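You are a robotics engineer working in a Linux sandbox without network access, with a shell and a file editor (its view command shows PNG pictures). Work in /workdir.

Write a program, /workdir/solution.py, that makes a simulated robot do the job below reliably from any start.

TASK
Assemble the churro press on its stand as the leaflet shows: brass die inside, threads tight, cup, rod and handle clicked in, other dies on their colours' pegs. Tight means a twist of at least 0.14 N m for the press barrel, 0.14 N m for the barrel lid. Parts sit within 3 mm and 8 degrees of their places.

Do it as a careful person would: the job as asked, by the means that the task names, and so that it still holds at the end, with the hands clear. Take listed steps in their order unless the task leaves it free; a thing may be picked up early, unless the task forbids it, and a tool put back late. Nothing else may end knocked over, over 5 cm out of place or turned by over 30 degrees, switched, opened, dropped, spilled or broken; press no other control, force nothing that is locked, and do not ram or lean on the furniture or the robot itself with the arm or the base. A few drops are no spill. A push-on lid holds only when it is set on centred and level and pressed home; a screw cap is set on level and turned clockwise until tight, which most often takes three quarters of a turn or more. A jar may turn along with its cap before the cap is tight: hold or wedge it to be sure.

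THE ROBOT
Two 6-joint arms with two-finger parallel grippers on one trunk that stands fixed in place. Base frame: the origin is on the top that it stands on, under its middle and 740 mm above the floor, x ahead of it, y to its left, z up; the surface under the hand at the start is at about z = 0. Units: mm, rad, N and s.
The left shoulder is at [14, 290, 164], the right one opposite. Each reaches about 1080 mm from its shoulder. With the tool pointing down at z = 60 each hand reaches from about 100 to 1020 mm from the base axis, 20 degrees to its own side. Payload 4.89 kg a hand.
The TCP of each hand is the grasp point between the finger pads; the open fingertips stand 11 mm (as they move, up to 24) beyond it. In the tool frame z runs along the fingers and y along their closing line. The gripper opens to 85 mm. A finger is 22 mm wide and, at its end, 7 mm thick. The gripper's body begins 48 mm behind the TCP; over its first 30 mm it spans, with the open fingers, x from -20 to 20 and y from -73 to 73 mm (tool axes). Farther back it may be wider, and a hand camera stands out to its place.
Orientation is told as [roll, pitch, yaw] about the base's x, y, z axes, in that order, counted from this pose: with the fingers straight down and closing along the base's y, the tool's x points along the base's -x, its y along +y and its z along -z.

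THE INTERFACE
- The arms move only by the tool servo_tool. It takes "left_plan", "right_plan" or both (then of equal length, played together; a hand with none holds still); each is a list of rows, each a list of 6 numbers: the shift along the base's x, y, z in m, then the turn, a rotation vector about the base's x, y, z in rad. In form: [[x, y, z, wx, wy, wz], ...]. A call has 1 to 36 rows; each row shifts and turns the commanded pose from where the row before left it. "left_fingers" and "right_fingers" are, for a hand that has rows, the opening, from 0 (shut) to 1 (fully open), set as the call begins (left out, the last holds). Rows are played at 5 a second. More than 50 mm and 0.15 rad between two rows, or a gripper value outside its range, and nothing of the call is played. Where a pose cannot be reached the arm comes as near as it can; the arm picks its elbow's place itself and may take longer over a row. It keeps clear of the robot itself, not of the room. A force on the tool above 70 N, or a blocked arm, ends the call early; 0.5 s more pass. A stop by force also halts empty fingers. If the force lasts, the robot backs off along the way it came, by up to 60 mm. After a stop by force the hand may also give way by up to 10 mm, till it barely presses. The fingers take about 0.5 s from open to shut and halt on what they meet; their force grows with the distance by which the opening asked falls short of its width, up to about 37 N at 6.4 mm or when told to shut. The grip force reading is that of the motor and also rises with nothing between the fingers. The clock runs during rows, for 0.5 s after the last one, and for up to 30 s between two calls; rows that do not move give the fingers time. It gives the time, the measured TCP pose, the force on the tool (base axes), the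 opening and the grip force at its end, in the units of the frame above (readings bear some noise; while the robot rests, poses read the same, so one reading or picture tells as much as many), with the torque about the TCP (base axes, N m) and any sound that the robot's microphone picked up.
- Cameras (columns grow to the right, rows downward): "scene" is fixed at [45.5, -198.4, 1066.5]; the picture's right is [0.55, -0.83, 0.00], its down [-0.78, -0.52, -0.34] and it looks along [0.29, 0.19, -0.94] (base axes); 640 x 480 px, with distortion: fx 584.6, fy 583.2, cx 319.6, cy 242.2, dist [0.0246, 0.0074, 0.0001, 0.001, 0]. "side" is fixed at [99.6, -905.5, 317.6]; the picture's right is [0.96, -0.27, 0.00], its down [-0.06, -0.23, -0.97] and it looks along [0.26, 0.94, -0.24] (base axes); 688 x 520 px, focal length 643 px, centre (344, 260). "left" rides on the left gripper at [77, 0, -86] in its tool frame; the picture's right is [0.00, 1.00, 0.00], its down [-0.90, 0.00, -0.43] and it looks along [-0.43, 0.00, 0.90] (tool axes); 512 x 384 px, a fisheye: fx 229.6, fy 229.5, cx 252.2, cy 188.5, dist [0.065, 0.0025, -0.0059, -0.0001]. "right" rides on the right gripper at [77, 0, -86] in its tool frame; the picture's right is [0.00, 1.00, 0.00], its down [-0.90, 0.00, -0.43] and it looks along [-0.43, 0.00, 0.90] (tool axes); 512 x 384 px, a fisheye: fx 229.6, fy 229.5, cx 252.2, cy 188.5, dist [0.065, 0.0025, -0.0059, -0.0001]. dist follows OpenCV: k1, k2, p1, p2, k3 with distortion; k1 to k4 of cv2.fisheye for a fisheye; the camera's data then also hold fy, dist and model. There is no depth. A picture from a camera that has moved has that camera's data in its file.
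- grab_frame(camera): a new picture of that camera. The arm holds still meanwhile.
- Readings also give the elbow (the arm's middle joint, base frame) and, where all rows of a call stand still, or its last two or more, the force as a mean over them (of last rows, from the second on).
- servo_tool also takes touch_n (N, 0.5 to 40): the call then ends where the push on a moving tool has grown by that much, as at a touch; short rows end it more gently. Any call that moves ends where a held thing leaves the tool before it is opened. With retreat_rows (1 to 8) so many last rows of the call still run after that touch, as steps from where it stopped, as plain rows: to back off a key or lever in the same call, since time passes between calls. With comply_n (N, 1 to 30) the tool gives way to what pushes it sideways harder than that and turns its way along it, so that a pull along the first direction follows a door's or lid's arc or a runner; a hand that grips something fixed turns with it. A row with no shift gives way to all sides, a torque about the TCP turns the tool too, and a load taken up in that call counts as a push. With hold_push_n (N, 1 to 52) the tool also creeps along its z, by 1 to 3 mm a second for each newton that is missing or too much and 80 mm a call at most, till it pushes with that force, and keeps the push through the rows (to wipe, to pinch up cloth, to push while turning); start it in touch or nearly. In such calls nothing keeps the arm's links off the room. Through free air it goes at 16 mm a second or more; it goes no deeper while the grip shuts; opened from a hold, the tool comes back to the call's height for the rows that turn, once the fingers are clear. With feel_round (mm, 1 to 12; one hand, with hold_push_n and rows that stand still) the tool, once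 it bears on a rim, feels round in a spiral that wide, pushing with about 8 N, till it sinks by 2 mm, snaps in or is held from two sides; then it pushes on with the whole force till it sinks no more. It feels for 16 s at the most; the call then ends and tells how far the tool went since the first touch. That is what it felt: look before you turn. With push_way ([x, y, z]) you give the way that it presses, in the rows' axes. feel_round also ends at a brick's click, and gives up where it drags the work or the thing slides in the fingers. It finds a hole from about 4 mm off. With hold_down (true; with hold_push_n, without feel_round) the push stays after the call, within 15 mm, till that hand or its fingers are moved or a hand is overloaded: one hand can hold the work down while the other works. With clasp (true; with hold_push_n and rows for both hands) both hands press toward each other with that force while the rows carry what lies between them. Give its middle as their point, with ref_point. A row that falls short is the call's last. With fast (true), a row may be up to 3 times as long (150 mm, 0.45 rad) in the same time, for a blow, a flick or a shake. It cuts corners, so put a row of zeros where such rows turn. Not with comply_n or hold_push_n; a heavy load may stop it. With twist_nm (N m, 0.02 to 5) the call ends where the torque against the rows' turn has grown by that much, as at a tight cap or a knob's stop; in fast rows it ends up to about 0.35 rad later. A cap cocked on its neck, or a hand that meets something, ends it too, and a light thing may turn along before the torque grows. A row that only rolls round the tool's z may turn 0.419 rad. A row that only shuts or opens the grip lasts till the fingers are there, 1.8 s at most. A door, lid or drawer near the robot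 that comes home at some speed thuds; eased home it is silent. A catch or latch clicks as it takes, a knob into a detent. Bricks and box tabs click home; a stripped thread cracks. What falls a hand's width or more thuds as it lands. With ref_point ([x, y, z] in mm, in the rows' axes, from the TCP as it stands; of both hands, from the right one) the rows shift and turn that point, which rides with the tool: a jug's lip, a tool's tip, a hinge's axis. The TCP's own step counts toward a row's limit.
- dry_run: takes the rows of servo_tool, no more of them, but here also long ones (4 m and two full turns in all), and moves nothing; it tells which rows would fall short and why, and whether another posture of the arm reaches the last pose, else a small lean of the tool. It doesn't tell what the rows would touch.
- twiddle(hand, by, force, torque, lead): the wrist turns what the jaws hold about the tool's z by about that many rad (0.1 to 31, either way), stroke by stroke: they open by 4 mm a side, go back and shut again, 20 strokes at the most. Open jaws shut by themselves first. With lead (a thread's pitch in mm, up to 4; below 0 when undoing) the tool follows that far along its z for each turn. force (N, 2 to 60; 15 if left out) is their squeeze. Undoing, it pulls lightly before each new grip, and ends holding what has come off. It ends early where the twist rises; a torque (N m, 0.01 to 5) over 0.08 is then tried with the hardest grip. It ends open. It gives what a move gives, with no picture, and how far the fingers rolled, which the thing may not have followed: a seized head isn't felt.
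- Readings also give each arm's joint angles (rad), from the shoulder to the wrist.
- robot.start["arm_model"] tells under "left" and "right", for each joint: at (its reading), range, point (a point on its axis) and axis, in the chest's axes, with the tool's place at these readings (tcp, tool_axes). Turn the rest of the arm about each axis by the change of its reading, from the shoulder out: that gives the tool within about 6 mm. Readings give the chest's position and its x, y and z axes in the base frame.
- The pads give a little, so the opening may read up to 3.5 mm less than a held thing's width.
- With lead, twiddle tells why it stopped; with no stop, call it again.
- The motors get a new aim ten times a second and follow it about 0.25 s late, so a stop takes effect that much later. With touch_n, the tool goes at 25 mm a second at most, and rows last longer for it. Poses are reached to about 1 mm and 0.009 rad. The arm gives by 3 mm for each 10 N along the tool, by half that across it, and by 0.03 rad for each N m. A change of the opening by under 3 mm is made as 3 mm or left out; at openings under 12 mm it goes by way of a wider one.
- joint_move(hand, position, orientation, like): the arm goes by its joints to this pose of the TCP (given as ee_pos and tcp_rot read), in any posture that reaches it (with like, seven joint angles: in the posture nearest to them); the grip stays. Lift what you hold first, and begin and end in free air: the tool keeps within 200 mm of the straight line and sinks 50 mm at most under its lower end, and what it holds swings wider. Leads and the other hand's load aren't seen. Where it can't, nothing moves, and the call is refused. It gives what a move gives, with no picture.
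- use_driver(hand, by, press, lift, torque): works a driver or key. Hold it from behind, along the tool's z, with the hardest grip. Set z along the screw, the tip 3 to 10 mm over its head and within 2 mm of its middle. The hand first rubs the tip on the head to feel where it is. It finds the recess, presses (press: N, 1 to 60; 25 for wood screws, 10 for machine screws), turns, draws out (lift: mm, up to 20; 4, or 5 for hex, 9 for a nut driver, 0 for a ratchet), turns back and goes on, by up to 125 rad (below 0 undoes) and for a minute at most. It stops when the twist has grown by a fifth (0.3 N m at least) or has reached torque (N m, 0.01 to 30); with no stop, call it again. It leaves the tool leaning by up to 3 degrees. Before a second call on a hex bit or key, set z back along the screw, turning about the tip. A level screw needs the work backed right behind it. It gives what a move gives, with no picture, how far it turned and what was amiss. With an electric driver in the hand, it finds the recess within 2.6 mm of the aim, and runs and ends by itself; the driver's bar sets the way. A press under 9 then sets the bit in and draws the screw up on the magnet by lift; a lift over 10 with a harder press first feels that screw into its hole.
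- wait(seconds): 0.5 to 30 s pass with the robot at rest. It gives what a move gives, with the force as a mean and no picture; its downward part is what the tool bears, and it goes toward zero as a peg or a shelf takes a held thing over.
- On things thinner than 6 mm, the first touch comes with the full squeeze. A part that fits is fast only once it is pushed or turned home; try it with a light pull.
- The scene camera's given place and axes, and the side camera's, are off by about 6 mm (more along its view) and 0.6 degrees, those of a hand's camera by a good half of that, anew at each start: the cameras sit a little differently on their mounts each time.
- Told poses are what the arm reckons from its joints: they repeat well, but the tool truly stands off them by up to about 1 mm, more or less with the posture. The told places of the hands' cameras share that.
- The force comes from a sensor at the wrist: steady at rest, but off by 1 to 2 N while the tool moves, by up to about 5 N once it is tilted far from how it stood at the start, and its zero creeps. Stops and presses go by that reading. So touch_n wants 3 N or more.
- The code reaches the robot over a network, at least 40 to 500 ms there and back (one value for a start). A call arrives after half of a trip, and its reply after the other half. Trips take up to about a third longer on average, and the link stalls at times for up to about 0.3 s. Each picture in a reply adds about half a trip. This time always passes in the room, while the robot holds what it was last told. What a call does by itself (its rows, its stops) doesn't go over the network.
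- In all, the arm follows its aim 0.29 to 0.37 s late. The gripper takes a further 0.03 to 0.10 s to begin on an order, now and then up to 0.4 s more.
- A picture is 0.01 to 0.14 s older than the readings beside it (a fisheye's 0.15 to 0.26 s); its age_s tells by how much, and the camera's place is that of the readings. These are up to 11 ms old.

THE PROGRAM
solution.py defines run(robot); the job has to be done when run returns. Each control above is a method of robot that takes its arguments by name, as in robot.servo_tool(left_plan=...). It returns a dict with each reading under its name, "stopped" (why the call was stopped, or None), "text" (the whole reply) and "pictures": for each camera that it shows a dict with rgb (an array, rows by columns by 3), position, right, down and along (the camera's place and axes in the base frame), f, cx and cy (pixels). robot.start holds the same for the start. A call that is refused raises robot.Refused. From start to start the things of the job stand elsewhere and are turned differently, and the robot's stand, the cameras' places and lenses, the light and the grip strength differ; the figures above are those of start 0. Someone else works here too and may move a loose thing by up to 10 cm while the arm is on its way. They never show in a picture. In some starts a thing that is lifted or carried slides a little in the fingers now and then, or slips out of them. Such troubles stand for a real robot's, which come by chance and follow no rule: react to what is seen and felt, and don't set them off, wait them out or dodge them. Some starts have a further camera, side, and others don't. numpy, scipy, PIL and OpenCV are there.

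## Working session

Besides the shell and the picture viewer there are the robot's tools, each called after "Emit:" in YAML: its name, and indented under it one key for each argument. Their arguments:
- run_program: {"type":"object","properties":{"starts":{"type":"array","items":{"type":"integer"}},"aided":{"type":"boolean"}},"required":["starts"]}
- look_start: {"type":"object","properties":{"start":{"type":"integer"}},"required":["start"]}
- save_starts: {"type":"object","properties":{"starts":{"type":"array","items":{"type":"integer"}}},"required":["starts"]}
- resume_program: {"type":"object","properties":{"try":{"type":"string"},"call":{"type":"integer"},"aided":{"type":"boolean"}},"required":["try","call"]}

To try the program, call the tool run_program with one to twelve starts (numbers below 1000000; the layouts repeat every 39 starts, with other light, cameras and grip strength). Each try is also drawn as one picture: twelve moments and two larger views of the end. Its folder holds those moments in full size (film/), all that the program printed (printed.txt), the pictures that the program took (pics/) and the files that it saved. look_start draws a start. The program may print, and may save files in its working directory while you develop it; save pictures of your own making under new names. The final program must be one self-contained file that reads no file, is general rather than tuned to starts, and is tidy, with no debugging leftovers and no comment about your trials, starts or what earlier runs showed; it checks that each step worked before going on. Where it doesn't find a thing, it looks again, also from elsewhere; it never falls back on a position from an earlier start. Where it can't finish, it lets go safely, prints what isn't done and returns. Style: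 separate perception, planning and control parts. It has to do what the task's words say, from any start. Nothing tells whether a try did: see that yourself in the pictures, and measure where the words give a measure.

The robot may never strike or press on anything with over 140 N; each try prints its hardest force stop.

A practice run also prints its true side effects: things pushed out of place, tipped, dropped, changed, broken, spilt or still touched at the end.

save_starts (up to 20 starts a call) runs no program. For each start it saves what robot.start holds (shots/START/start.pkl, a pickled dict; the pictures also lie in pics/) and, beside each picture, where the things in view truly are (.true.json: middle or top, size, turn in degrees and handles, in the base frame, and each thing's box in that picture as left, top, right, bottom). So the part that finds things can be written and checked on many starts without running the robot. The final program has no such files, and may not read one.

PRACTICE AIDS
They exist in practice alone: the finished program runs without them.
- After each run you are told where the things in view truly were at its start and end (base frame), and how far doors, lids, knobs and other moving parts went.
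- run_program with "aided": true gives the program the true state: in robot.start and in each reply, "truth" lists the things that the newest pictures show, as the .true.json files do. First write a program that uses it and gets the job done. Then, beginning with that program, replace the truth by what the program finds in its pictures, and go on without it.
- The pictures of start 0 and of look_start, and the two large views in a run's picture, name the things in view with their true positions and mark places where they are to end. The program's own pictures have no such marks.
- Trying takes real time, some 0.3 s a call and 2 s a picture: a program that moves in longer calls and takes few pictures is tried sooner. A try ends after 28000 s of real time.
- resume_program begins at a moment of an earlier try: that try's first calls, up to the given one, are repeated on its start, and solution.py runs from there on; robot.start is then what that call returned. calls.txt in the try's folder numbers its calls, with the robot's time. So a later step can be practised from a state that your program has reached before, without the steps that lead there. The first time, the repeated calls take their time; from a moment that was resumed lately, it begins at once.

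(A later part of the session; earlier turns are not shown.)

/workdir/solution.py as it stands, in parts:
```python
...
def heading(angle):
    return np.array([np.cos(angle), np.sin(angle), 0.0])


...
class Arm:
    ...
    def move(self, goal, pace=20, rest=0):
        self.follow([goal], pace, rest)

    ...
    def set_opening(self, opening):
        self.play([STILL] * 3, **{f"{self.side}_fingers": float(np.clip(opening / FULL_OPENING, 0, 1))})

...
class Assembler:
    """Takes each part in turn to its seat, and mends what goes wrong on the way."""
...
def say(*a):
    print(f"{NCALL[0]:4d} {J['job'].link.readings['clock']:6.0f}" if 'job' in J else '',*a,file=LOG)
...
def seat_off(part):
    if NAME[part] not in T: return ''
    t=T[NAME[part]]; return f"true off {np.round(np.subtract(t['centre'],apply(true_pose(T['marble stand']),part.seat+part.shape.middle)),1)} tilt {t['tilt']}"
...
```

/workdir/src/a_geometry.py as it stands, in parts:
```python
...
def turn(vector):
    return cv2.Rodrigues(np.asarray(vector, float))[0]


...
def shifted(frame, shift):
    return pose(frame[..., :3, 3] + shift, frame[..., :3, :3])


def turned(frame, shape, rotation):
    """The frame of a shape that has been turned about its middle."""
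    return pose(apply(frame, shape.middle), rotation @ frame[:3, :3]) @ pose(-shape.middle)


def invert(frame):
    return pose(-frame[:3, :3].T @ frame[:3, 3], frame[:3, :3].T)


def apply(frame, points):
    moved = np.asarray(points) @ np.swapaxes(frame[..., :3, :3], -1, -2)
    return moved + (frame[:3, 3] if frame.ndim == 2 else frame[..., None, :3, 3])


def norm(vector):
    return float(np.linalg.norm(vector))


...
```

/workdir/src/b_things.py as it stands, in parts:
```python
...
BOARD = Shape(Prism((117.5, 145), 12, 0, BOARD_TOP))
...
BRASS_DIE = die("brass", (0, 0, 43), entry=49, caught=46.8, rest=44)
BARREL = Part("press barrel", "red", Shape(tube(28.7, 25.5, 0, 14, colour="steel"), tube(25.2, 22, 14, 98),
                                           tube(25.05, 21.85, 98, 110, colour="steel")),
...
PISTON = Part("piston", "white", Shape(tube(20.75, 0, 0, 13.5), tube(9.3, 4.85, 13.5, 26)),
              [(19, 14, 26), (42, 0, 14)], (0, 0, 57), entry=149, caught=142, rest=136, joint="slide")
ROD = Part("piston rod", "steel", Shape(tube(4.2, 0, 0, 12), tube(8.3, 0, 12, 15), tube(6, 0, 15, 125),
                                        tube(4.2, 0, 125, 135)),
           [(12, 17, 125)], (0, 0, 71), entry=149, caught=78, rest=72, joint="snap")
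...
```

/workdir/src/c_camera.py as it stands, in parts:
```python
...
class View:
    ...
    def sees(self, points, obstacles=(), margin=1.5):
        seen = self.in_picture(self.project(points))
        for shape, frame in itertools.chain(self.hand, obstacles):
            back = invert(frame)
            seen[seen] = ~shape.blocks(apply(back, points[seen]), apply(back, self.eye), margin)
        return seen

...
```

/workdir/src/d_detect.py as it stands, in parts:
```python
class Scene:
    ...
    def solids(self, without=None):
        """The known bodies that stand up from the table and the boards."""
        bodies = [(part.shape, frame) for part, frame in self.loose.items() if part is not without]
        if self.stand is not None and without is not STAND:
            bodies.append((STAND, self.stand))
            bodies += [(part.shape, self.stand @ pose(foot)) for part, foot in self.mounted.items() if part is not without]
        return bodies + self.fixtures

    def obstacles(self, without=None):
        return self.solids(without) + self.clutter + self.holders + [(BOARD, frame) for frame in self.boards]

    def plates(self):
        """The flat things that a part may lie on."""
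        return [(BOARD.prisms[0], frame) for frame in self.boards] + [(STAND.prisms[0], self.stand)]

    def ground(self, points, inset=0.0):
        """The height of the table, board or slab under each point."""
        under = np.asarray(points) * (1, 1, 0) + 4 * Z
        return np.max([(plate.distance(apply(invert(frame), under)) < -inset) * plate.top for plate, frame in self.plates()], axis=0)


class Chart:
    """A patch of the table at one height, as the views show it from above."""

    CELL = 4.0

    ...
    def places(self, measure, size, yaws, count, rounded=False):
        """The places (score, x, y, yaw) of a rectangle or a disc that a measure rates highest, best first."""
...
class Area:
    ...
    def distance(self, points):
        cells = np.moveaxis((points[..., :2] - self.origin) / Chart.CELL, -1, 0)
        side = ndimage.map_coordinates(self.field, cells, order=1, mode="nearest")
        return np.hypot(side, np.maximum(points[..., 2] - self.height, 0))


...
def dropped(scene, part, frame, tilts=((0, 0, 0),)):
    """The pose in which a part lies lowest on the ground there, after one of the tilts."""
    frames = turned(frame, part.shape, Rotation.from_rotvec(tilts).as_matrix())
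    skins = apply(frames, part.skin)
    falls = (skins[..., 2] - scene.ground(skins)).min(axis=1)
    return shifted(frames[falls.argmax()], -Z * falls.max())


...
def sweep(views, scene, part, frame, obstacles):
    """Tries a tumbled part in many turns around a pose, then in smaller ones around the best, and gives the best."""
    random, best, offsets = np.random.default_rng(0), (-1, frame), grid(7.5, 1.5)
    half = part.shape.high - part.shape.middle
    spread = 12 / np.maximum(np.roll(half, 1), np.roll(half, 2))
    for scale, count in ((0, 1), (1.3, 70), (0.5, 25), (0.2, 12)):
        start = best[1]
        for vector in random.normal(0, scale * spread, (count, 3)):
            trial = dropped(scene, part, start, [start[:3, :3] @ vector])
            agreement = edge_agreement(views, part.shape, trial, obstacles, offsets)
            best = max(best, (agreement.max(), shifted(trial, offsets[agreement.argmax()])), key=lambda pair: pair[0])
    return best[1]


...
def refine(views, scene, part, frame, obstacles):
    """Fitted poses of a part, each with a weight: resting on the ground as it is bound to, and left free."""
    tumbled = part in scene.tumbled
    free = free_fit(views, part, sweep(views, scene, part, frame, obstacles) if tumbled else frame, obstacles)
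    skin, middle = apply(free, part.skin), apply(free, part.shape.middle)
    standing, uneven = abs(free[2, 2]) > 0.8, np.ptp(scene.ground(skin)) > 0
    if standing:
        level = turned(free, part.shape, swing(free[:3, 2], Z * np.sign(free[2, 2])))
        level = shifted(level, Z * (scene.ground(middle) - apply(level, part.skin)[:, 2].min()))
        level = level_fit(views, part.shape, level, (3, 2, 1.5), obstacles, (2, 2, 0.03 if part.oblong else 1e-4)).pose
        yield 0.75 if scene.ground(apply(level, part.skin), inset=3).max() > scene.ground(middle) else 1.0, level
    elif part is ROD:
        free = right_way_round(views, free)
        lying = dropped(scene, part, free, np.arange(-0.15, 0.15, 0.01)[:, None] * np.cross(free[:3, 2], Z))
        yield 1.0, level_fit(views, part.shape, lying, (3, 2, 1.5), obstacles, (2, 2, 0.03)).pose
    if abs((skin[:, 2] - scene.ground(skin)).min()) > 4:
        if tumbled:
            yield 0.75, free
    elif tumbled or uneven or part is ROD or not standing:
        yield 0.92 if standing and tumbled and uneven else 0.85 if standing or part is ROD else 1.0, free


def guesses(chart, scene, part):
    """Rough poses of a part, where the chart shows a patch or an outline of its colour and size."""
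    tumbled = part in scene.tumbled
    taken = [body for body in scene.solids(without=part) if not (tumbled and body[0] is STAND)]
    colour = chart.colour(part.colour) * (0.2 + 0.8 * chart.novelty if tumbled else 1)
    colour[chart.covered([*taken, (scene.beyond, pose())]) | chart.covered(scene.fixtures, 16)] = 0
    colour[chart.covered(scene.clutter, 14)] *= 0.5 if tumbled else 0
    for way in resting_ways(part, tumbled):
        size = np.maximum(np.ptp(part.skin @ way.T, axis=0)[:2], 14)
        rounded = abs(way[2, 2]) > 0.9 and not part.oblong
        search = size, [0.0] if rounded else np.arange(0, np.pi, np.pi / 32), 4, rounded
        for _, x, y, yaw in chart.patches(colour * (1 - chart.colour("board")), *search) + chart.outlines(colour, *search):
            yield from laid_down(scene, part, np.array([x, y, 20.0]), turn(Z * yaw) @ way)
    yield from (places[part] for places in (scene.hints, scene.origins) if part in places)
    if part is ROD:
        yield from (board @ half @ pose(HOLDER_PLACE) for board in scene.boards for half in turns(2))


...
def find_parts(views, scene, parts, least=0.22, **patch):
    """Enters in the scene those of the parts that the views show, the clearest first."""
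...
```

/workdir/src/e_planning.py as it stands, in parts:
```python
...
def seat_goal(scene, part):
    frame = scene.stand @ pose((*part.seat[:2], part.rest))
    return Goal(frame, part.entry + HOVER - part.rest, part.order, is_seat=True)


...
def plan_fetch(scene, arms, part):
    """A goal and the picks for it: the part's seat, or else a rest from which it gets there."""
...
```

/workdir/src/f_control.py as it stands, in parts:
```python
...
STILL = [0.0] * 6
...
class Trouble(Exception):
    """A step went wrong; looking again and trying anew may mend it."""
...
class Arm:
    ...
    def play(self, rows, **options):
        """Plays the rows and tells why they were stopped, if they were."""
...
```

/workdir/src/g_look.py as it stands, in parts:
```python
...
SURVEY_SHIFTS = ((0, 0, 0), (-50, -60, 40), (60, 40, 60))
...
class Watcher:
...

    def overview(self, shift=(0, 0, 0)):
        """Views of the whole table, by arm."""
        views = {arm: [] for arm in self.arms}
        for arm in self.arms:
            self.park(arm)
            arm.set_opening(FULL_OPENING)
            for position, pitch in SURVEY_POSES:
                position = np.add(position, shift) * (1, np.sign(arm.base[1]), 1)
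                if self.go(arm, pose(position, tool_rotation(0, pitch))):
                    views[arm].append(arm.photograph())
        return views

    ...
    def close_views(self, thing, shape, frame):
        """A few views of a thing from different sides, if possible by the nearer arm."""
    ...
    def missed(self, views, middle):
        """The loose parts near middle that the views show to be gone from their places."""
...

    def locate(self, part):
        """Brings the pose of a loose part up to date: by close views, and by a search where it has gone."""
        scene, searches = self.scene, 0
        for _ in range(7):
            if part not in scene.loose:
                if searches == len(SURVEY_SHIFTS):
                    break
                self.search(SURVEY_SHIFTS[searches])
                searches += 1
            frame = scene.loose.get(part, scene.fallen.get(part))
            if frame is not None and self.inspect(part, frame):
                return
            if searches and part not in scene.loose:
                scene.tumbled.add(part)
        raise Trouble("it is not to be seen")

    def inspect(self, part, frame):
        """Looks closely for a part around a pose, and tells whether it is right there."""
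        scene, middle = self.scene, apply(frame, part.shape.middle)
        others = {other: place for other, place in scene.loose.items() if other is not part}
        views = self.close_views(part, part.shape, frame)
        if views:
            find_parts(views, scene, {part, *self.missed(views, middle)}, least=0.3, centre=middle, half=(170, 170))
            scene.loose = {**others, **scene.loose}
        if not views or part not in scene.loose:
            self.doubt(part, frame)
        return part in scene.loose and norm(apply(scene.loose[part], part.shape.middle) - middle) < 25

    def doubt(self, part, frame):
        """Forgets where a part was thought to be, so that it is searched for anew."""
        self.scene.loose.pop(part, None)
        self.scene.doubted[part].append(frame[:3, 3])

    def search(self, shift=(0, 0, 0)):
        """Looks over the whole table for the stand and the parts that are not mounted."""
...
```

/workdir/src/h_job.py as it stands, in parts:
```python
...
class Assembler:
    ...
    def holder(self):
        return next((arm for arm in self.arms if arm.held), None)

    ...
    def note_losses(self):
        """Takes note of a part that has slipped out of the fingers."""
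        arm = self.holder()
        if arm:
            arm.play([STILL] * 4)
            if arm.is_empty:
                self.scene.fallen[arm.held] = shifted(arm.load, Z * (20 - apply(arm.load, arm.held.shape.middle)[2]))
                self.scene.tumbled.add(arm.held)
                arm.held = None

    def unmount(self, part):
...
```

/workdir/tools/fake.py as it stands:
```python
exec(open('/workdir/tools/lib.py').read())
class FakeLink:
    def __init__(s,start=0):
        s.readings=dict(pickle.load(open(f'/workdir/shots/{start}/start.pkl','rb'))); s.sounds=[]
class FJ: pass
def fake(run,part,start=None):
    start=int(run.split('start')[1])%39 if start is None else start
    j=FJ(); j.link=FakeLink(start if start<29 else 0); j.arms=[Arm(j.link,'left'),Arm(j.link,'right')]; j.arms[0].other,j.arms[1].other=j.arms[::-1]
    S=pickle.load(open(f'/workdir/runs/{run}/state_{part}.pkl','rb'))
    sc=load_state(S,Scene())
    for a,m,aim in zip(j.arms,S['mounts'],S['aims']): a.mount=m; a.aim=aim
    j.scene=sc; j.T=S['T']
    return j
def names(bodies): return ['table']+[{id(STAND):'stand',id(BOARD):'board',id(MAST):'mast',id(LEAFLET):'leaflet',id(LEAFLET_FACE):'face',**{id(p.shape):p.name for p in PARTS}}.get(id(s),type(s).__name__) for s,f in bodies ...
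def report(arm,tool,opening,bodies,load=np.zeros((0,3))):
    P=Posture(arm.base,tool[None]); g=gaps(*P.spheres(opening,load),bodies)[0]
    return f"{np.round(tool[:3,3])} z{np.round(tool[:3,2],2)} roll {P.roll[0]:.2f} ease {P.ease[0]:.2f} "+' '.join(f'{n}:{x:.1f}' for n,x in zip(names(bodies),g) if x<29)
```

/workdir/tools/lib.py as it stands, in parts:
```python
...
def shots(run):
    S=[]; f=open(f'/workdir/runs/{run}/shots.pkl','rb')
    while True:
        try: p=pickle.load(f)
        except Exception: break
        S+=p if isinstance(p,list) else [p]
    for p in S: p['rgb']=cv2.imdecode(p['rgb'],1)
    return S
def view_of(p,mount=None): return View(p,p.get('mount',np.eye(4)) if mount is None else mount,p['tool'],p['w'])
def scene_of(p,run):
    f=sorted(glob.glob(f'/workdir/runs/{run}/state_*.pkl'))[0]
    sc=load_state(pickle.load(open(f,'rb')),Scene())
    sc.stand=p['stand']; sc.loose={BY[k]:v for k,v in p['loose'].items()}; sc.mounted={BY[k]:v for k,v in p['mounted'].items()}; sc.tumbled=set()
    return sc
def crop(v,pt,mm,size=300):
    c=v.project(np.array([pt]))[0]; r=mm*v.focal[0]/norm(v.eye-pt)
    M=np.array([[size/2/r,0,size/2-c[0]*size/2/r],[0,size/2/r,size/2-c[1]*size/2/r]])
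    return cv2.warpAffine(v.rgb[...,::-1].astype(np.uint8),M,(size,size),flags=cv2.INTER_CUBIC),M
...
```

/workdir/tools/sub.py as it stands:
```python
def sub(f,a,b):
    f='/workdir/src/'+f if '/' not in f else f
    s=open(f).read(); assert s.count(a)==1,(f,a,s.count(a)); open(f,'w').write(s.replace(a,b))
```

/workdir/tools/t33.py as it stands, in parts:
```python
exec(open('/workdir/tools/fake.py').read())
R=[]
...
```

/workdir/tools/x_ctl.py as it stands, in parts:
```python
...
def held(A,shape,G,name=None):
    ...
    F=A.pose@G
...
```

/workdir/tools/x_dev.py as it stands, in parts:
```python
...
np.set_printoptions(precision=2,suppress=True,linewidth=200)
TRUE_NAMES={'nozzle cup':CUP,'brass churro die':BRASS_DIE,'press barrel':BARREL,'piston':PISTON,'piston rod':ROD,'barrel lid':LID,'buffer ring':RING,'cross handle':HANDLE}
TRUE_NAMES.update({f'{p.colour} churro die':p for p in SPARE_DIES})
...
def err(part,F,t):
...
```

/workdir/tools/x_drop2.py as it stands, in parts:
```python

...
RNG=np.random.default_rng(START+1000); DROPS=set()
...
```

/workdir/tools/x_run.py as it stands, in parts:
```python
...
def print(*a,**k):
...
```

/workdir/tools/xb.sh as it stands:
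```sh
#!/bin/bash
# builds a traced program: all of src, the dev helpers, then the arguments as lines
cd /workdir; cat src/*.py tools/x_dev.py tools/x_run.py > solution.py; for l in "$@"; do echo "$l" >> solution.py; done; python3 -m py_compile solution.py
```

```bash
cd /workdir; cat > /tmp/r6.py <<'E'
exec(open('/workdir/tools/fake.py').read())
ims=[]
for run,name,mm in (('027_start27','piston rod',100),('027_start28','press barrel',130),('027_start5','brass churro die',60)):
    S=shots(run); n=[int(l.split()[0]) for l in open(f'/workdir/runs/{run}/trace.txt') if 'DROP' in l][-1]
    c=np.array(S[-1]['truth'][name]['centre'],float); print(S[-1]['truth'][name])
    P=[p for p in S if p['call']>n]; P=[p for p in P if view_of(p).sees(c[None])[0]]
    ov=sorted([p for p in P if p['tag']=='overview'][:8],key=lambda p:norm(view_of(p).eye-c))[:2]; cl=sorted([p for p in P if p['tag']!='overview'],key=lambda p:norm(view_of(p).eye-c))[:3]
    row=[]
    for p in ov+cl:
        im,M=crop(view_of(p),c,mm,280); cv2.putText(im,f"{run[-2:]} {p['call']} {p['tag']}",(3,14),0,0.45,(255,255,255),1); row.append(im)
    ims.append(np.hstack((row+[row[0]*0]*5)[:5]))
cv2.imwrite('/workdir/view/r1.png',np.vstack(ims))
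E
python3 /tmp/r6.py
```

```text
{'name': 'piston rod', 'centre': [286.0, 88.0, 140.0], 'size': [17.0, 17.0, 135.0], 'yaw': -41.0, 'tilt': 0, 'foot_top_z': [72.0, 207.0]}
{'name': 'press barrel', 'centre': [64.0, -38.0, 27.0], 'size': [58.0, 58.0, 110.0], 'yaw': 158.0, 'tilt': 93, 'foot_top_z': [-15.0, 69.0]}
{'name': 'brass churro die', 'centre': [316.0, -75.0, 55.0], 'size': [41.0, 40.0, 14.0], 'yaw': -9.0, 'tilt': 21, 'foot_top_z': [40.0, 70.0]}
```

View /workdir/view/r1.png

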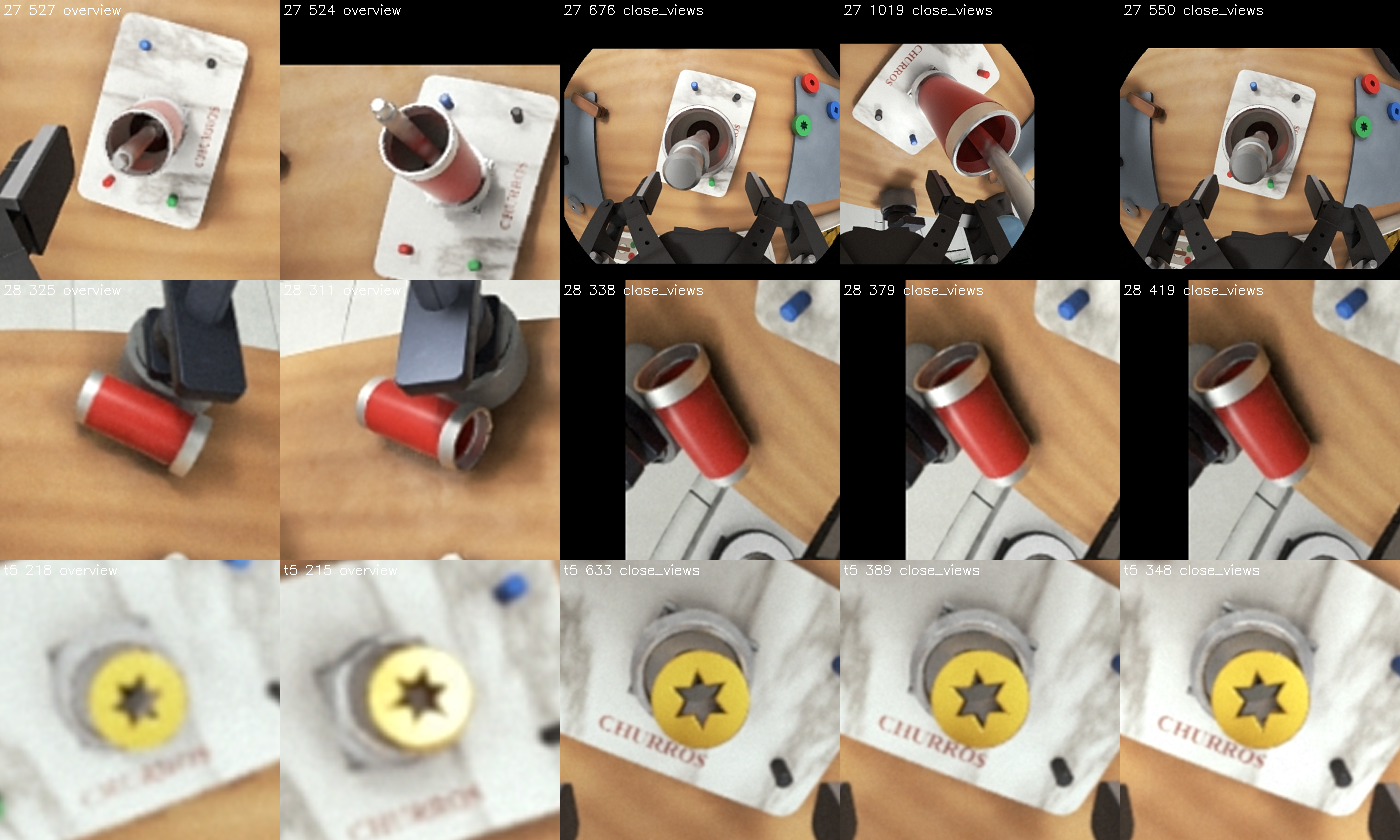

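```bash
cd /workdir; awk '$1>=486 && $1<=512' runs/027_start9/rows.txt | cut -c1-260; echo; awk '$1>=819 && $1<=840' runs/027_start9/rows.txt | cut -c1-260; grep -c "pop" runs/02[2567]*/trace.txt | grep -v ":0"
```

```text
486 986.1 r 5  [271.8, 71.3, 146.4] [-0.002, -0.784, -0.586] F [-1.8, 0.1, -1.2] T [-0.01, -0.25, 0.14] w 60.1   
488 987.6 r 2  [272.0, 70.8, 191.3] [-0.004, -0.782, -0.587] F [-2.6, 0.4, -1.5] T [-0.06, -0.36, 0.16] w 60.1   
489 991.8 r 17  [449.2, -448.0, 318.9] [-0.007, 0.302, -0.004] F [0.1, 1.0, -1.6] T [-0.13, 0.13, 0.03] w 60.1   
490 993.4 l 3 {'left_fingers': 0.7576470588235295} [451.0, 451.6, 320.0] [0.0, 0.302, 0.002] F [1.2, 0.1, 1.2] T [-0.02, 0.11, -0.01] w 64.4   
492 998.4 l 20  [316.0, 43.9, 210.2] [-0.002, 0.003, 2.025] F [0.6, -0.9, 0.2] T [0.13, 0.1, 0.0] w 64.4   
494 1000.2 l 3  [315.7, 44.4, 189.2] [-0.002, 0.003, 2.025] F [0.9, -0.7, 0.6] T [0.09, 0.13, 0.0] w 64.4   
495 1001.4 l 2  [314.1, 41.0, 185.6] [0.0, -0.005, 2.016] F [0.6, -0.7, 0.7] T [0.1, 0.08, 0.01] w 64.4   
496 1002.5 l 2  [314.1, 41.0, 185.6] [0.0, -0.005, 2.016] F [0.6, -0.6, 0.7] T [0.09, 0.08, 0.0] w 64.4   
497 1005.7 l 12 {'touch_n': 5} [314.2, 42.0, 150.0] [-0.002, 0.004, 2.025] F [0.8, -0.4, 0.4] T [0.07, 0.11, 0.0] w 64.4   
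498 1007.9 l 3 {'left_fingers': 0.0} [313.9, 42.0, 150.1] [0.0, 0.004, 2.025] F [0.4, -0.5, 0.6] T [0.08, 0.09, 0.0] w 50.4  pop 
499 1015.9 l 36 {'hold_push_n': 4, 'push_way': [0, 0, -1], 'twist_nm': 0.2} [314.0, 41.8, 147.9] [-0.002, 0.0, -2.963] F [0.2, -1.5, 3.7] T [0.12, 0.12, 0.02] w 50.4   
500 1017.3 l 3 {'hold_push_n': 4, 'push_way': [0, 0, -1], 'twist_nm': 0.2} [314.0, 41.9, 147.6] [0.0, 0.002, 2.903] F [-0.1, -1.1, 3.7] T [0.1, 0.07, 0.03] w 50.4   
501 1018.7 l 3  [313.8, 41.9, 147.6] [0.0, 0.003, 2.908] F [0.6, -1.7, 0.5] T [0.15, 0.07, -0.01] w 50.4   
502 1020.3 l 3 {'left_fingers': 0.7105882352941176} [313.9, 41.9, 147.6] [0.0, 0.003, 2.908] F [0.5, -1.0, 0.5] T [0.16, 0.06, 0.0] w 60.5  snap 
503 1028.3 l 36  [314.1, 42.0, 147.6] [0.0, -0.003, 1.252] F [0.7, -0.6, 0.4] T [0.08, 0.08, 0.0] w 60.5   
504 1030.7 l 8  [314.2, 41.9, 147.4] [0.0, -0.004, 2.02] F [0.9, -0.3, 0.1] T [0.03, 0.12, 0.02] w 60.5   
505 1031.8 l 2  [314.2, 41.9, 147.4] [0.0, -0.004, 2.02] F [1.0, -0.5, 0.2] T [0.05, 0.14, 0.01] w 60.5   
506 1033.4 l 3 {'left_fingers': 0.0} [314.0, 41.9, 148.0] [0.0, -0.004, 2.017] F [0.8, -0.7, 0.3] T [0.09, 0.1, 0.02] w 50.4   
507 1041.4 l 36 {'hold_push_n': 4, 'push_way': [0, 0, -1], 'twist_nm': 0.2} [313.8, 41.9, 145.4] [0.0, -0.005, -2.963] F [-1.6, -2.5, 3.6] T [0.09, 0.14, 0.04] w 50.4   
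508 1042.8 l 3 {'hold_push_n': 4, 'push_way': [0, 0, -1], 'twist_nm': 0.2} [313.8, 42.0, 145.2] [0.002, -0.005, 2.899] F [-1.8, -3.1, 4.1] T [0.17, 0.08, 0.04] w 50.4   
509 1045.0 l 3  [313.6, 41.9, 145.3] [0.0, -0.004, 2.906] F [1.4, -1.6, 0.6] T [0.13, 0.1, -0.01] w 50.4   
510 1047.5 l 3 {'left_fingers': 0.7105882352941176} [313.8, 41.8, 146.3] [0.0, -0.004, 2.906] F [0.6, -1.0, -0.1] T [0.14, 0.08, -0.01] w 60.5   
511 1055.5 l 36  [314.0, 41.9, 146.5] [0.002, 0.002, 1.246] F [1.0, -0.8, 0.4] T [0.12, 0.13, -0.02] w 60.5   
512 1057.8 l 8  [314.0, 41.9, 146.4] [0.003, 0.002, 2.018] F [0.9, -0.9, 0.7] T [0.11, 0.12, -0.01] w 60.5   

819 1647.4 r 5  [336.2, 27.6, 223.4] [0.002, -0.347, 2.546] F [0.8, 0.2, -1.5] T [0.04, 0.16, 0.06] w 68.0   
821 1652.9 r 22  [449.4, -450.0, 320.2] [-0.005, 0.302, 0.0] F [0.7, 0.5, -0.9] T [-0.03, 0.15, 0.04] w 68.0   
822 1654.5 l 3 {'left_fingers': 0.8588235294117647} [450.1, 450.5, 320.0] [-0.004, 0.3, 0.0] F [0.9, 0.1, 1.7] T [-0.01, 0.06, 0.01] w 73.1   
824 1659.5 l 20  [315.6, 43.3, 226.3] [-0.003, 0.0, 2.019] F [0.5, -0.3, 0.6] T [0.05, 0.07, 0.02] w 73.1   
826 1661.4 l 3  [314.5, 42.8, 205.6] [-0.003, 0.0, 2.019] F [0.6, -0.7, 0.8] T [0.08, 0.08, 0.03] w 73.1   
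827 1662.5 l 2  [314.6, 41.4, 202.5] [-0.003, 0.0, 2.019] F [0.9, -0.6, 0.8] T [0.08, 0.13, 0.0] w 73.1   
828 1663.7 l 2  [314.6, 41.4, 202.5] [-0.003, 0.0, 2.019] F [0.4, -0.5, 1.0] T [0.07, 0.06, 0.0] w 73.1   
829 1666.9 l 12 {'touch_n': 5} [314.6, 41.3, 167.0] [-0.003, 0.0, 2.019] F [0.9, -0.7, 1.0] T [0.09, 0.11, 0.01] w 73.1   
830 1668.5 l 3 {'left_fingers': 0.0} [314.3, 40.9, 167.4] [0.002, 0.002, 2.026] F [0.7, -0.4, 1.3] T [0.05, 0.1, 0.03] w 58.0   
831 1676.5 l 36 {'hold_push_n': 4, 'push_way': [0, 0, -1], 'twist_nm': 0.2} [315.2, 41.2, 165.1] [-0.002, 0.0, -2.96] F [0.6, 0.6, 3.5] T [0.02, 0.14, 0.04] w 58.0  pop 
832 1677.8 l 3 {'hold_push_n': 4, 'push_way': [0, 0, -1], 'twist_nm': 0.2} [315.2, 40.9, 164.9] [-0.002, 0.0, 2.904] F [0.4, 0.3, 4.1] T [0.08, 0.11, 0.03] w 58.0   
833 1679.2 l 3  [315.2, 40.9, 164.9] [-0.002, 0.0, 2.908] F [0.7, -0.4, 1.4] T [0.07, 0.12, -0.02] w 58.0   
834 1680.8 l 3 {'left_fingers': 0.8117647058823529} [315.2, 40.9, 164.8] [-0.002, 0.0, 2.908] F [0.5, -0.6, 1.0] T [0.08, 0.06, 0.01] w 69.1   
835 1688.8 l 36  [315.3, 41.0, 164.7] [0.005, 0.0, 1.253] F [0.3, -0.5, 1.0] T [0.08, 0.04, 0.0] w 69.1   
836 1691.2 l 8  [315.4, 41.1, 164.6] [0.007, -0.002, 2.024] F [0.7, -0.5, 0.9] T [0.07, 0.09, 0.01] w 69.1   
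837 1692.3 l 2  [315.4, 41.1, 164.6] [0.007, -0.002, 2.023] F [0.6, -0.1, 0.9] T [0.03, 0.07, 0.02] w 69.1   
838 1693.9 l 3 {'left_fingers': 0.0} [315.1, 40.8, 164.8] [0.005, 0.0, 2.023] F [-0.2, -0.5, 1.0] T [0.06, 0.0, 0.02] w 58.3   
839 1701.9 l 36 {'hold_push_n': 4, 'push_way': [0, 0, -1], 'twist_nm': 0.2} [315.2, 41.4, 162.1] [0.003, -0.002, -2.962] F [0.3, -0.4, 4.0] T [0.11, 0.15, 0.04] w 58.3   
840 1703.3 l 3 {'hold_push_n': 4, 'push_way': [0, 0, -1], 'twist_nm': 0.2} [315.2, 41.2, 161.9] [0.003, -0.002, 2.902] F [-0.2, -0.3, 3.9] T [0.12, 0.08, 0.02] w 58.3   
runs/022_start16/trace.txt:1
runs/022_start2/trace.txt:1
runs/022_start25/trace.txt:2
runs/022_start3/trace.txt:2
runs/022_start6/trace.txt:1
runs/022_start7/trace.txt:1
runs/022_start9/trace.txt:1
runs/025_start12/trace.txt:2
runs/025_start13/trace.txt:1
runs/025_start14/trace.txt:2
runs/025_start15/trace.txt:1
runs/025_start17/trace.txt:2
runs/025_start18/trace.txt:2
runs/025_start19/trace.txt:1
runs/025_start20/trace.txt:1
runs/025_start21/trace.txt:1
runs/026_start22/trace.txt:1
runs/026_start23/trace.txt:1
runs/026_start24/trace.txt:1
runs/026_start26/trace.txt:2
runs/027_start27/trace.txt:1
runs/027_start9/trace.txt:2
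```

```bash
cd /workdir; for d in runs/02[2567]_*; do echo -n "${d:5}: "; grep -E "=====|heard" $d/trace.txt | awk '/=====/{printf " |%s",$(NF-2)} /heard/{for(i=4;i<=NF;i++) printf " %s@%s",$i,$2}' | sed 's/|die//g; s/thud@[0-9]*//g' | tr -s ' '; tail -1 $d/trace.txt | grep -o "a click that.*"; echo; done | grep -v '^$'; grep -n -B3 -A8 -E "pop" runs/026_start22/trace.txt | cut -c1-150 | head -40
```

```text
022_start10:  |cup thud,@206 
022_start16:  |cup snap@180 |barrel pop@342 snap@343 |piston |rod snap@557 |lid |ring |handle snap@843 
022_start2:  |cup snap@181 |barrel pop@287 snap@289 |piston |rod snap@512 |lid |ring |handle snap@784 
022_start25:  |cup snap@172 |barrel pop@298 snap@310 |piston |rod snap@478 |lid pop@580 |ring |handle snap@914 
022_start3:  |cup snap@202 |barrel pop@371 snap@373 pop@396 snap@408 |piston |rod snap@586 |lid |ring |handle snap@843 
022_start5:  |cup 
022_start6:  |cup snap@168 |barrel pop@283 snap@285 |piston |rod snap@512 |lid |ring |handle snap@796 
022_start7:  |cup snap@194 |barrel pop@330 snap@334 |piston |rod snap@508 |lid |ring |handle snap@856 
022_start8:  |cup snap@172 |barrel |piston |rod snap@477 |lid |ring |handle snap@841 
022_start9:  |cup snap@192 |barrel pop@370 snap@382 |piston |rod 
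025_start11:  |cup snap@210 |barrel |piston |rod snap@552 |lid |ring |handle snap@830 
025_start12:  |cup snap@177 |barrel pop@275 |piston |rod snap@489 |lid pop@544 snap@546 |ring |handle snap@758 snap@796 
025_start13:  |cup snap@210 |barrel pop@320 snap@321 |piston |rod snap@553 |lid |ring |handle snap@837 
025_start14:  |cup snap@202 |barrel pop@310 snap@313 |piston |rod snap@532 |lid pop@647 |ring |handle snap@852 snap@883 
025_start15:  |cup snap@224 |barrel pop@374 snap@379 |piston |rod snap@581 |lid |ring |handle snap@880 
025_start17:  |cup snap@202 |barrel pop@321 snap@324 |piston |rod snap@545 |lid pop@604 snap@606 |ring |handle snap@849 
025_start18:  |cup snap@196 |barrel pop@303 snap@306 |piston |rod pop@479 
025_start19:  |cup snap@183 |barrel pop@289 snap@291 |piston |rod snap@506 |lid |ring |handle snap@845 
025_start20:  |cup snap@204 |barrel pop@352 snap@367 |piston |rod snap@558 |lid |ring |handle snap@897 
025_start21:  |cup snap@193 |barrel pop@388 snap@393 |piston |rod snap@610 |lid |ring |handle snap@897 
026_start22:  |cup snap@363 |barrel pop@500 snap@503 |piston |rod snap@1155 |lid |ring |handle snap@1870 
026_start23:  |cup snap@379 |barrel pop@516 snap@518 |piston |rod 
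026_start24:  |cup snap@631 |barrel pop@730 snap@731 |piston |rod 
026_start26:  |cup snap@311 |barrel pop@416 snap@419 pop@450 snap@454 |piston |rod snap@822 |lid |ring |handle snap@1720 
027_start27:  |cup snap@331 |barrel pop@684 snap@686 |piston |rod
027_start28:  |cup snap@421 |barrel
027_start5:  |cup snap@311 
027_start9:  |cup snap@624 |barrel pop@1008 snap@1020 |piston |rod snap@1459 |lid pop@1676 |ring |handle snap@2085a click that came undone
46- 231    491 find_held plan d[ 0.3  0.3 -1.1] tilt 0.3/0 
47- 231    491 check_press d[-0.1  0.3] yaw -0.1 
48- 233    495 hover True lean 60 true off [ 0.  0. 26.] tilt 1 
49: 235    500    heard pop
50- 235    500 touch True right F[ 0.5 -0.1  2.5] tw -0.06 w 49.3 foot 44.6 
51- 237    503    heard snap
52- 246    523 check_press d[-0.3  0.2] yaw -0.1 
53- 251    534 grip right F[ 0.1 -0.8 -0.3] tw 0.02 w 50.6 off [ 1.  -0.3  0.7] 
54- 253    544 twist_about False -5.40 roll -2.70 z 148.0 right F[ 0.5 -0.5  2.8] tw 0.03 w 50.6 
55- 261    572 twist_about False -5.40 roll -2.69 z 144.8 right F[-0.4 -1.   2.7] tw 0.04 w 50.6 
56- 268    594 twist_about True -5.40 roll 1.05 z 143.7 right F[ 0.  -0.5  0.4] tw -0.24 w 49.6 
57- 283    618 tighten True roll 0.89 right F[-0.3 -0.2  0.2] tw 0.45 w 49.6 
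```

```bash
cd /workdir; cat > /tmp/e.py <<'E'
import sys; sys.path.insert(0,'/workdir/tools')
from sub import sub
sub('d_detect.py',"""        return self.solids(without) + self.clutter + self.holders + [(BOARD, frame) for frame in self.boards]
""","""        missing = [(part.shape, frame) for part, frame in self.fallen.items() if part not in self.loose]
        return self.solids(without) + missing + self.clutter + self.holders + [(BOARD, frame) for frame in self.boards]
""")
sub('d_detect.py',"""        return np.max([(plate.distance(apply(invert(frame), under)) < -inset) * plate.top for plate, frame in self.plates()], axis=0)
""","""        return np.max([(plate.distance(apply(invert(frame), under)) < -inset) * plate.top for plate, frame in self.plates()], axis=0)

    def clearance(self, part, frame):
        \"\"\"How high the lowest point of a part is over the ground.\"\"\"
        skin = apply(frame, part.skin)
        return (skin[..., 2] - self.ground(skin)).min(axis=-1)
""")
sub('d_detect.py',"""    skins = apply(frames, part.skin)
    falls = (skins[..., 2] - scene.ground(skins)).min(axis=1)
""","""    falls = scene.clearance(part, frames)
""")
sub('d_detect.py',"""    for scale, count in ((0, 1), (1.3, 70), (0.5, 25), (0.2, 12)):
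        start = best[1]
        for vector in random.normal(0, scale * spread, (count, 3)):
            trial = dropped(scene, part, start, [start[:3, :3] @ vector])
""","""    perched = scene.clearance(part, frame) > 8   # on the press
    for scale, count in ((0, 1), (1.3, 70), (0.5, 25), (0.2, 12)):
        start = best[1]
        for tilt in random.normal(0, scale * spread, (count, 3)) @ start[:3, :3].T:
            if perched:
                trial = shifted(turned(start, part.shape, turn(tilt / 2)), Z * random.normal(0, 5 * scale))
            else:
                trial = dropped(scene, part, start, [tilt])
""")
sub('d_detect.py',"""    if abs((skin[:, 2] - scene.ground(skin)).min()) > 4:
""","""    if abs(scene.clearance(part, free)) > 4:
""")
sub('d_detect.py',"for places in (scene.hints, scene.origins) if","for places in (scene.hints, scene.origins, scene.fallen) if")
s=open('/workdir/src/g_look.py').read()
a=s.index("    def locate(self, part):"); b=s.index("    def doubt(self")
s=s[:a]+'''    def locate(self, part):
        """Brings the pose of a loose part up to date: by close views, and by a search where it has gone."""
        scene = self.scene
        if part in scene.loose and self.inspect(part, scene.loose[part]):
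            return
        for shift in SURVEY_SHIFTS:
            self.search(shift)
            if any(self.inspect(part, places[part]) for places in (scene.loose, scene.fallen) if part in places):
                return
            scene.tumbled.add(part)
        raise Trouble("it is not to be seen")

    def inspect(self, part, frame):
        """Looks closely for a part around a pose, and again where it turns out to be; tells whether it was found."""
        scene = self.scene
        for _ in range(3):
            middle, others = apply(frame, part.shape.middle), {p: place for p, place in scene.loose.items() if p is not part}
            views = self.close_views(part, part.shape, frame)
            if views:
                find_parts(views, scene, {part, *self.missed(views, middle)}, least=0.3, centre=middle, half=(170, 170))
                scene.loose = {**others, **scene.loose}
            if not views or part not in scene.loose:
                break
            frame = scene.loose[part]
            if norm(apply(frame, part.shape.middle) - middle) < 25:
                return True
        self.doubt(part, frame)
        return False

'''+s[b:]
open('/workdir/src/g_look.py','w').write(s)
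sub('h_job.py','''        arm = self.holder()
        if arm:
            arm.play([STILL] * 4)
            if arm.is_empty:
                self.scene.fallen[arm.held] = shifted(arm.load, Z * (20 - apply(arm.load, arm.held.shape.middle)[2]))
                self.scene.tumbled.add(arm.held)
                arm.held = None
''','''        arm, scene = self.holder(), self.scene
        if arm:
            arm.play([STILL] * 4)
        if arm and arm.is_empty:
            part, load, arm.held = arm.held, arm.load, None
            seat = seat_goal(scene, part).frame
            aside = norm((load - seat)[:2, 3])
            if part is PISTON and aside < 4:   # it has gone down the barrel, and the rod's click will bear that out
                scene.mounted[part] = part.seat
                self.done.add(part)
            else:
                scene.fallen[part] = seat if aside < 45 else dropped(scene, part, load)
                scene.tumbled.add(part)
''')
E
python3 /tmp/e.py
cat > /tmp/r7.py <<'E'
exec(open('/workdir/tools/fake.py').read())
NAME={p:k for k,p in TRUE_NAMES.items()}
ims=[]
for run,part in (('027_start27',ROD),('027_start5',BRASS_DIE)):
    S=shots(run); n=[int(l.split()[0]) for l in open(f'/workdir/runs/{run}/trace.txt') if 'DROP' in l][-1]
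    t=S[-1]['truth'][NAME[part]]; c=np.array(t['centre'],float)
    P=[p for p in S if p['call']>n]
    groups=[P[:8]]+[g for g in ([p for p in P[k:k+3]] for k in range(8,len(P)-3)) if all(p['tag']=='close_views' and norm(view_of(p).eye-c)<300 for p in g)][:3]
    for g in groups:
        sc=scene_of(g[0],run); sc.loose.pop(part,None); sc.tumbled={part}; sc.fallen[part]=seat_goal(sc,part).frame
        V=[view_of(p) for p in g]; t0=time.process_time()
        find_parts(V,sc,[part],**({} if len(g)==8 else dict(centre=c,half=(170,170),least=0.3)))
        print(run,g[0]['call'],len(g),(round(sc.ratings[part],2),err(part,sc.loose[part],t)) if part in sc.loose else None,round(time.process_time()-t0))
        if part in sc.loose and len(g)==3:
            r=plan_fetch(sc,fake(run,'cup').arms,part); print('   picks',r[0].is_seat,len(r[1]))
E
python3 /tmp/r7.py
```

```text
027_start27 521 8 (np.float64(0.33), '452.0/-132.8/t91') 28
027_start27 550 3 (np.float64(0.41), '1.5/-1.3/t0') 28
   picks True 931
027_start27 676 3 None 28
027_start5 198 8 (np.float64(0.4), '1.0/0.5/t-7') 6
027_start5 225 3 (np.float64(0.5), '0.3/0.1/t-1') 2
   picks True 12
027_start5 267 3 (np.float64(0.5), '0.3/-0.1/t-1') 3
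   picks True 12
027_start5 348 3 (np.float64(0.5), '0.4/-0.2/t-1') 2
   picks True 8
```

```bash
cd /workdir; cat >> tools/x_drop2.py <<'E'
SEAT_DROPS=set()
_hover=Assembler.hover
def hover(self,arm,goal_of):
    r=_hover(self,arm,goal_of)
    if r is not None and arm.held in SEAT_DROPS and goal_of().is_seat:
        SEAT_DROPS.discard(arm.held); arm.move(shifted(arm.aim,heading(RNG.uniform(0,6.28))*RNG.uniform(0,1)**2*14+Z*7),rest=2); say('DROP at seat',arm.held.name,seat_off(arm.held))
        arm.play([STILL]*3,**{arm.side+'_fingers':min((arm.grasp.width+5)/85,1)}); arm.move(shifted(arm.aim,Z*25)); arm.set_opening(0)
        raise Trouble('let fall')
    return r
Assembler.hover=hover
E
tools/xb.sh "STOP='blue die'"; cat tools/x_drop2.py >> solution.py; echo 'SEAT_DROPS.update(PARTS)' >> solution.py; python3 -m py_compile solution.py
```

```text
(no output)
```

Emit:
run_program:
  starts: [10,18,25]
  aided: true

```text
start 10: the program ran to its end; ended at 1896 s after 818 calls; force stops 0; side effects: none; picture: runs/028_start10/film.png
truly, at the start (base frame, mm): marble stand middle [264.0, -1.0, 19.0], turned -134.0 degrees; red churro die middle [182.0, 238.0, 15.0], turned 52.0 degrees; green churro die middle [328.0, 229.0, 15.0], turned -45.0 degrees; blue churro die middle [212.0, 427.0, 15.0], turned -156.0 degrees; black churro die middle [291.0, 310.0, 15.0], turned -166.0 degrees; brass churro die middle [425.0, 265.0, 15.0], turned -90.0 degrees; piston middle [476.0, -335.0, 20.0], turned -109.0 degrees; buffer ring middle [319.0, -316.0, 16.0], turned 108.0 degrees; nozzle cup middle [425.0, 355.0, 23.0], turned -90.0 degrees; press barrel middle [433.0, -214.0, 33.0], turned -135.0 degrees; piston rod middle [420.0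, -390.0, 76.0], turned -90.0 degrees; barrel lid middle [305.0, -228.0, 17.0], turned 153.0 degrees; cross handle middle [151.0, -245.0, 16.0], turned -178.0 degrees; churro press leaflet middle [635.0, -79.0, 133.0], turned -90.0 degrees; yellow t-shirt middle [608.0, 435.0, 36.0], its own corners (two of the hem, then the upper outer ends) [[529.0, 429.0, 5.0], [601.0, 439.0, 5.0], [657.0, 336.0, 5.0], [553.0, 511.0, 5.0]], the middle of its top edge [692.0, 412.0, 9.0], 20% lying open; washing basin middle [605.0, 425.0, 30.0], turned -90.0 degrees
truly, at the end (base frame, mm): marble stand middle [264.0, -1.0, 19.0], turned -134.0 degrees; red churro die middle [182.0, 238.0, 15.0], turned 52.0 degrees; green churro die middle [328.0, 229.0, 15.0], turned -45.0 degrees; blue churro die middle [212.0, 427.0, 15.0], turned -156.0 degrees; black churro die middle [291.0, 310.0, 15.0], turned -166.0 degrees; brass churro die middle [270.0, -4.0, 55.0], turned -131.0 degrees; piston middle [476.0, -335.0, 20.0], turned -109.0 degrees; buffer ring middle [319.0, -316.0, 16.0], turned 108.0 degrees; nozzle cup middle [264.0, -1.0, 34.0], turned -134.0 degrees; press barrel middle [433.0, -214.0, 33.0], turned -135.0 degrees; piston rod middle [420.0, -390.0, 76.0], turned -90.0 degrees; barrel lid middle [305.0, -228.0, 17.0], turned 153.0 degrees; cross handle middle [151.0, -245.0, 16.0], turned -178.0 degrees; yellow t-shirt middle [608.0, 435.0, 36.0], its own corners (two of the hem, then the upper outer ends) [[529.0, 429.0, 5.0], [601.0, 439.0, 5.0], [657.0, 336.0, 5.0], [553.0, 511.0, 5.0]], the middle of its top edge [692.0, 412.0, 9.0], 20% lying open; washing basin middle [605.0, 425.0, 30.0], turned -90.0 degrees; churro press board middle [325.0, -315.0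, 10.0], turned -90.0 degrees
nozzle cup: it has moved
nozzle cup: let fall
brass die: let fall
brass die: there is no way to grip it
brass die: it is not to be seen
brass die: it is not to be seen
brass die: it is not to be seen
brass die: it is not to be seen
Not done: brass die, press barrel, piston, piston rod, barrel lid, buffer ring, cross handle, black die, blue die, green die, red die

start 18: the program ran to its end; ended at 2059 s after 879 calls; force stops 0; side effects: none; picture: runs/028_start18/film.png
truly, at the start (base frame, mm): marble stand middle [337.0, 148.0, 19.0], turned 7.0 degrees; red churro die middle [201.0, 325.0, 7.0], turned -17.0 degrees; green churro die middle [349.0, 547.0, 15.0], turned -100.0 degrees; blue churro die middle [311.0, 476.0, 15.0], turned -140.0 degrees; black churro die middle [380.0, 456.0, 15.0], turned -90.0 degrees; brass churro die middle [465.0, 373.0, 15.0], turned -100.0 degrees; piston middle [391.0, -341.0, 21.0], turned 76.0 degrees; buffer ring middle [350.0, -252.0, 16.0], turned -138.0 degrees; nozzle cup middle [481.0, 465.0, 23.0], turned -90.0 degrees; press barrel middle [488.0, -85.0, 27.0], turned 171.0 degrees; piston rod middle [466.0, -302.0, 76.0], turned -90.0 degrees; barrel lid middle [342.0, -114.0, 17.0], turned -157.0 degrees; cross handle middle [227.0, -147.0, 19.0], turned -163.0 degrees; churro press board middle [371.0, -227.0, 10.0], turned -90.0 degrees; churro press leaflet middle [677.0, 126.0, 133.0], turned -91.0 degrees
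truly, at the end (base frame, mm): marble stand middle [337.0, 148.0, 19.0], turned 7.0 degrees; red churro die middle [201.0, 325.0, 7.0], turned -17.0 degrees; green churro die middle [349.0, 547.0, 15.0], turned -100.0 degrees; blue churro die middle [311.0, 476.0, 15.0], turned -140.0 degrees; black churro die middle [380.0, 456.0, 15.0], turned -90.0 degrees; brass churro die middle [337.0, 148.0, 51.0], turned -139.0 degrees; piston middle [337.0, 142.0, 78.0], turned -174.0 degrees; buffer ring middle [350.0, -252.0, 16.0], turned -138.0 degrees; nozzle cup middle [337.0, 148.0, 35.0], turned -175.0 degrees; press barrel middle [337.0, 148.0, 95.0], turned -10.0 degrees; piston rod middle [466.0, -302.0, 76.0], turned -90.0 degrees; barrel lid middle [342.0, -114.0, 17.0], turned -157.0 degrees; cross handle middle [227.0, -147.0, 19.0], turned -163.0 degrees; churro press board middle [380.0, 446.0, 4.0], turned -90.0 degrees; yellow t-shirt middle [661.0, 536.0, 36.0], its own corners (two of the hem, then the upper outer ends) [[582.0, 531.0, 5.0], [653.0, 540.0, 5.0], [710.0, 437.0, 5.0], [606.0, 613.0, 5.0]], the middle of its top edge [744.0, 514.0, 9.0], 20% lying open; washing basin middle [657.0, 526.0, 30.0], turned -90.0 degrees
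nozzle cup: let fall
brass die: let fall
press barrel: let fall
piston: let fall
piston: it is not to be seen
piston: it has moved
piston: it is not to be seen
Not done: piston, piston rod, barrel lid, buffer ring, cross handle, black die, blue die, green die, red die

start 25: the program ran to its end; ended at 2553 s after 1077 calls; force stops 0; side effects: none; picture: runs/028_start25/film.png
truly, at the start (base frame, mm): marble stand middle [241.0, -105.0, 19.0], turned 33.0 degrees; red churro die middle [141.0, 183.0, 7.0], turned 46.0 degrees; green churro die middle [305.0, 197.0, 15.0], turned 56.0 degrees; blue churro die middle [282.0, 363.0, 15.0], turned -147.0 degrees; black churro die middle [325.0, 295.0, 15.0], turned -90.0 degrees; brass churro die middle [419.0, 180.0, 15.0], turned 82.0 degrees; piston middle [297.0, -458.0, 21.0], turned -69.0 degrees; buffer ring middle [360.0, -367.0, 16.0], turned -110.0 degrees; nozzle cup middle [425.0, 305.0, 23.0], turned -90.0 degrees; press barrel middle [462.0, -351.0, 34.0], turned -99.0 degrees; piston rod middle [425.0, -438.0, 76.0], turned -90.0 degrees; barrel lid middle [430.0, -247.0, 17.0], turned 63.0 degrees; cross handle middle [230.0, -362.0, 19.0], turned -90.0 degrees; churro press leaflet middle [601.0, -31.0, 133.0], turned -86.0 degrees; churro press board middle [330.0, -362.0, 10.0], turned -90.0 degrees
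truly, at the end (base frame, mm): marble stand middle [241.0, -105.0, 19.0], turned 33.0 degrees; red churro die middle [141.0, 183.0, 7.0], turned 46.0 degrees; green churro die middle [305.0, 197.0, 15.0], turned 56.0 degrees; blue churro die middle [282.0, 363.0, 15.0], turned -147.0 degrees; black churro die middle [325.0, 295.0, 15.0], turned -90.0 degrees; brass churro die middle [241.0, -105.0, 51.0], turned 50.0 degrees; piston middle [242.0, -105.0, 71.0], turned 28.0 degrees; buffer ring middle [360.0, -366.0, 16.0], turned -110.0 degrees; nozzle cup middle [241.0, -105.0, 35.0], turned -149.0 degrees; press barrel middle [241.0, -105.0, 95.0], turned 101.0 degrees; piston rod middle [247.0, -97.0, 138.0], turned -53.0 degrees; barrel lid middle [430.0, -246.0, 17.0], turned 63.0 degrees; cross handle middle [230.0, -362.0, 19.0], turned -90.0 degrees; yellow t-shirt middle [608.0, 385.0, 36.0], its own corners (two of the hem, then the upper outer ends) [[529.0, 380.0, 5.0], [601.0, 389.0, 5.0], [657.0, 286.0, 5.0], [553.0, 461.0, 5.0]], the middle of its top edge [692.0, 363.0, 9.0], 20% lying open; washing basin middle [605.0, 375.0, 30.0], turned -90.0 degrees; churro press board middle [330.0, -362.0, 10.0], turned -90.0 degrees
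nozzle cup: let fall
nozzle cup: the right arm was stopped: stopped in row 4 (right hand): the held thing left the tool; the commanded pose is now the measured one
brass die: let fall
brass die: there is no way to grip it
brass die: it is not to be seen
press barrel: let fall
piston: let fall
piston rod: let fall
piston rod: it is not to be seen
piston rod: it is not to be seen
piston rod: it is not to be seen
Not done: piston rod, barrel lid, buffer ring, cross handle, black die, blue die, green die, red die
```

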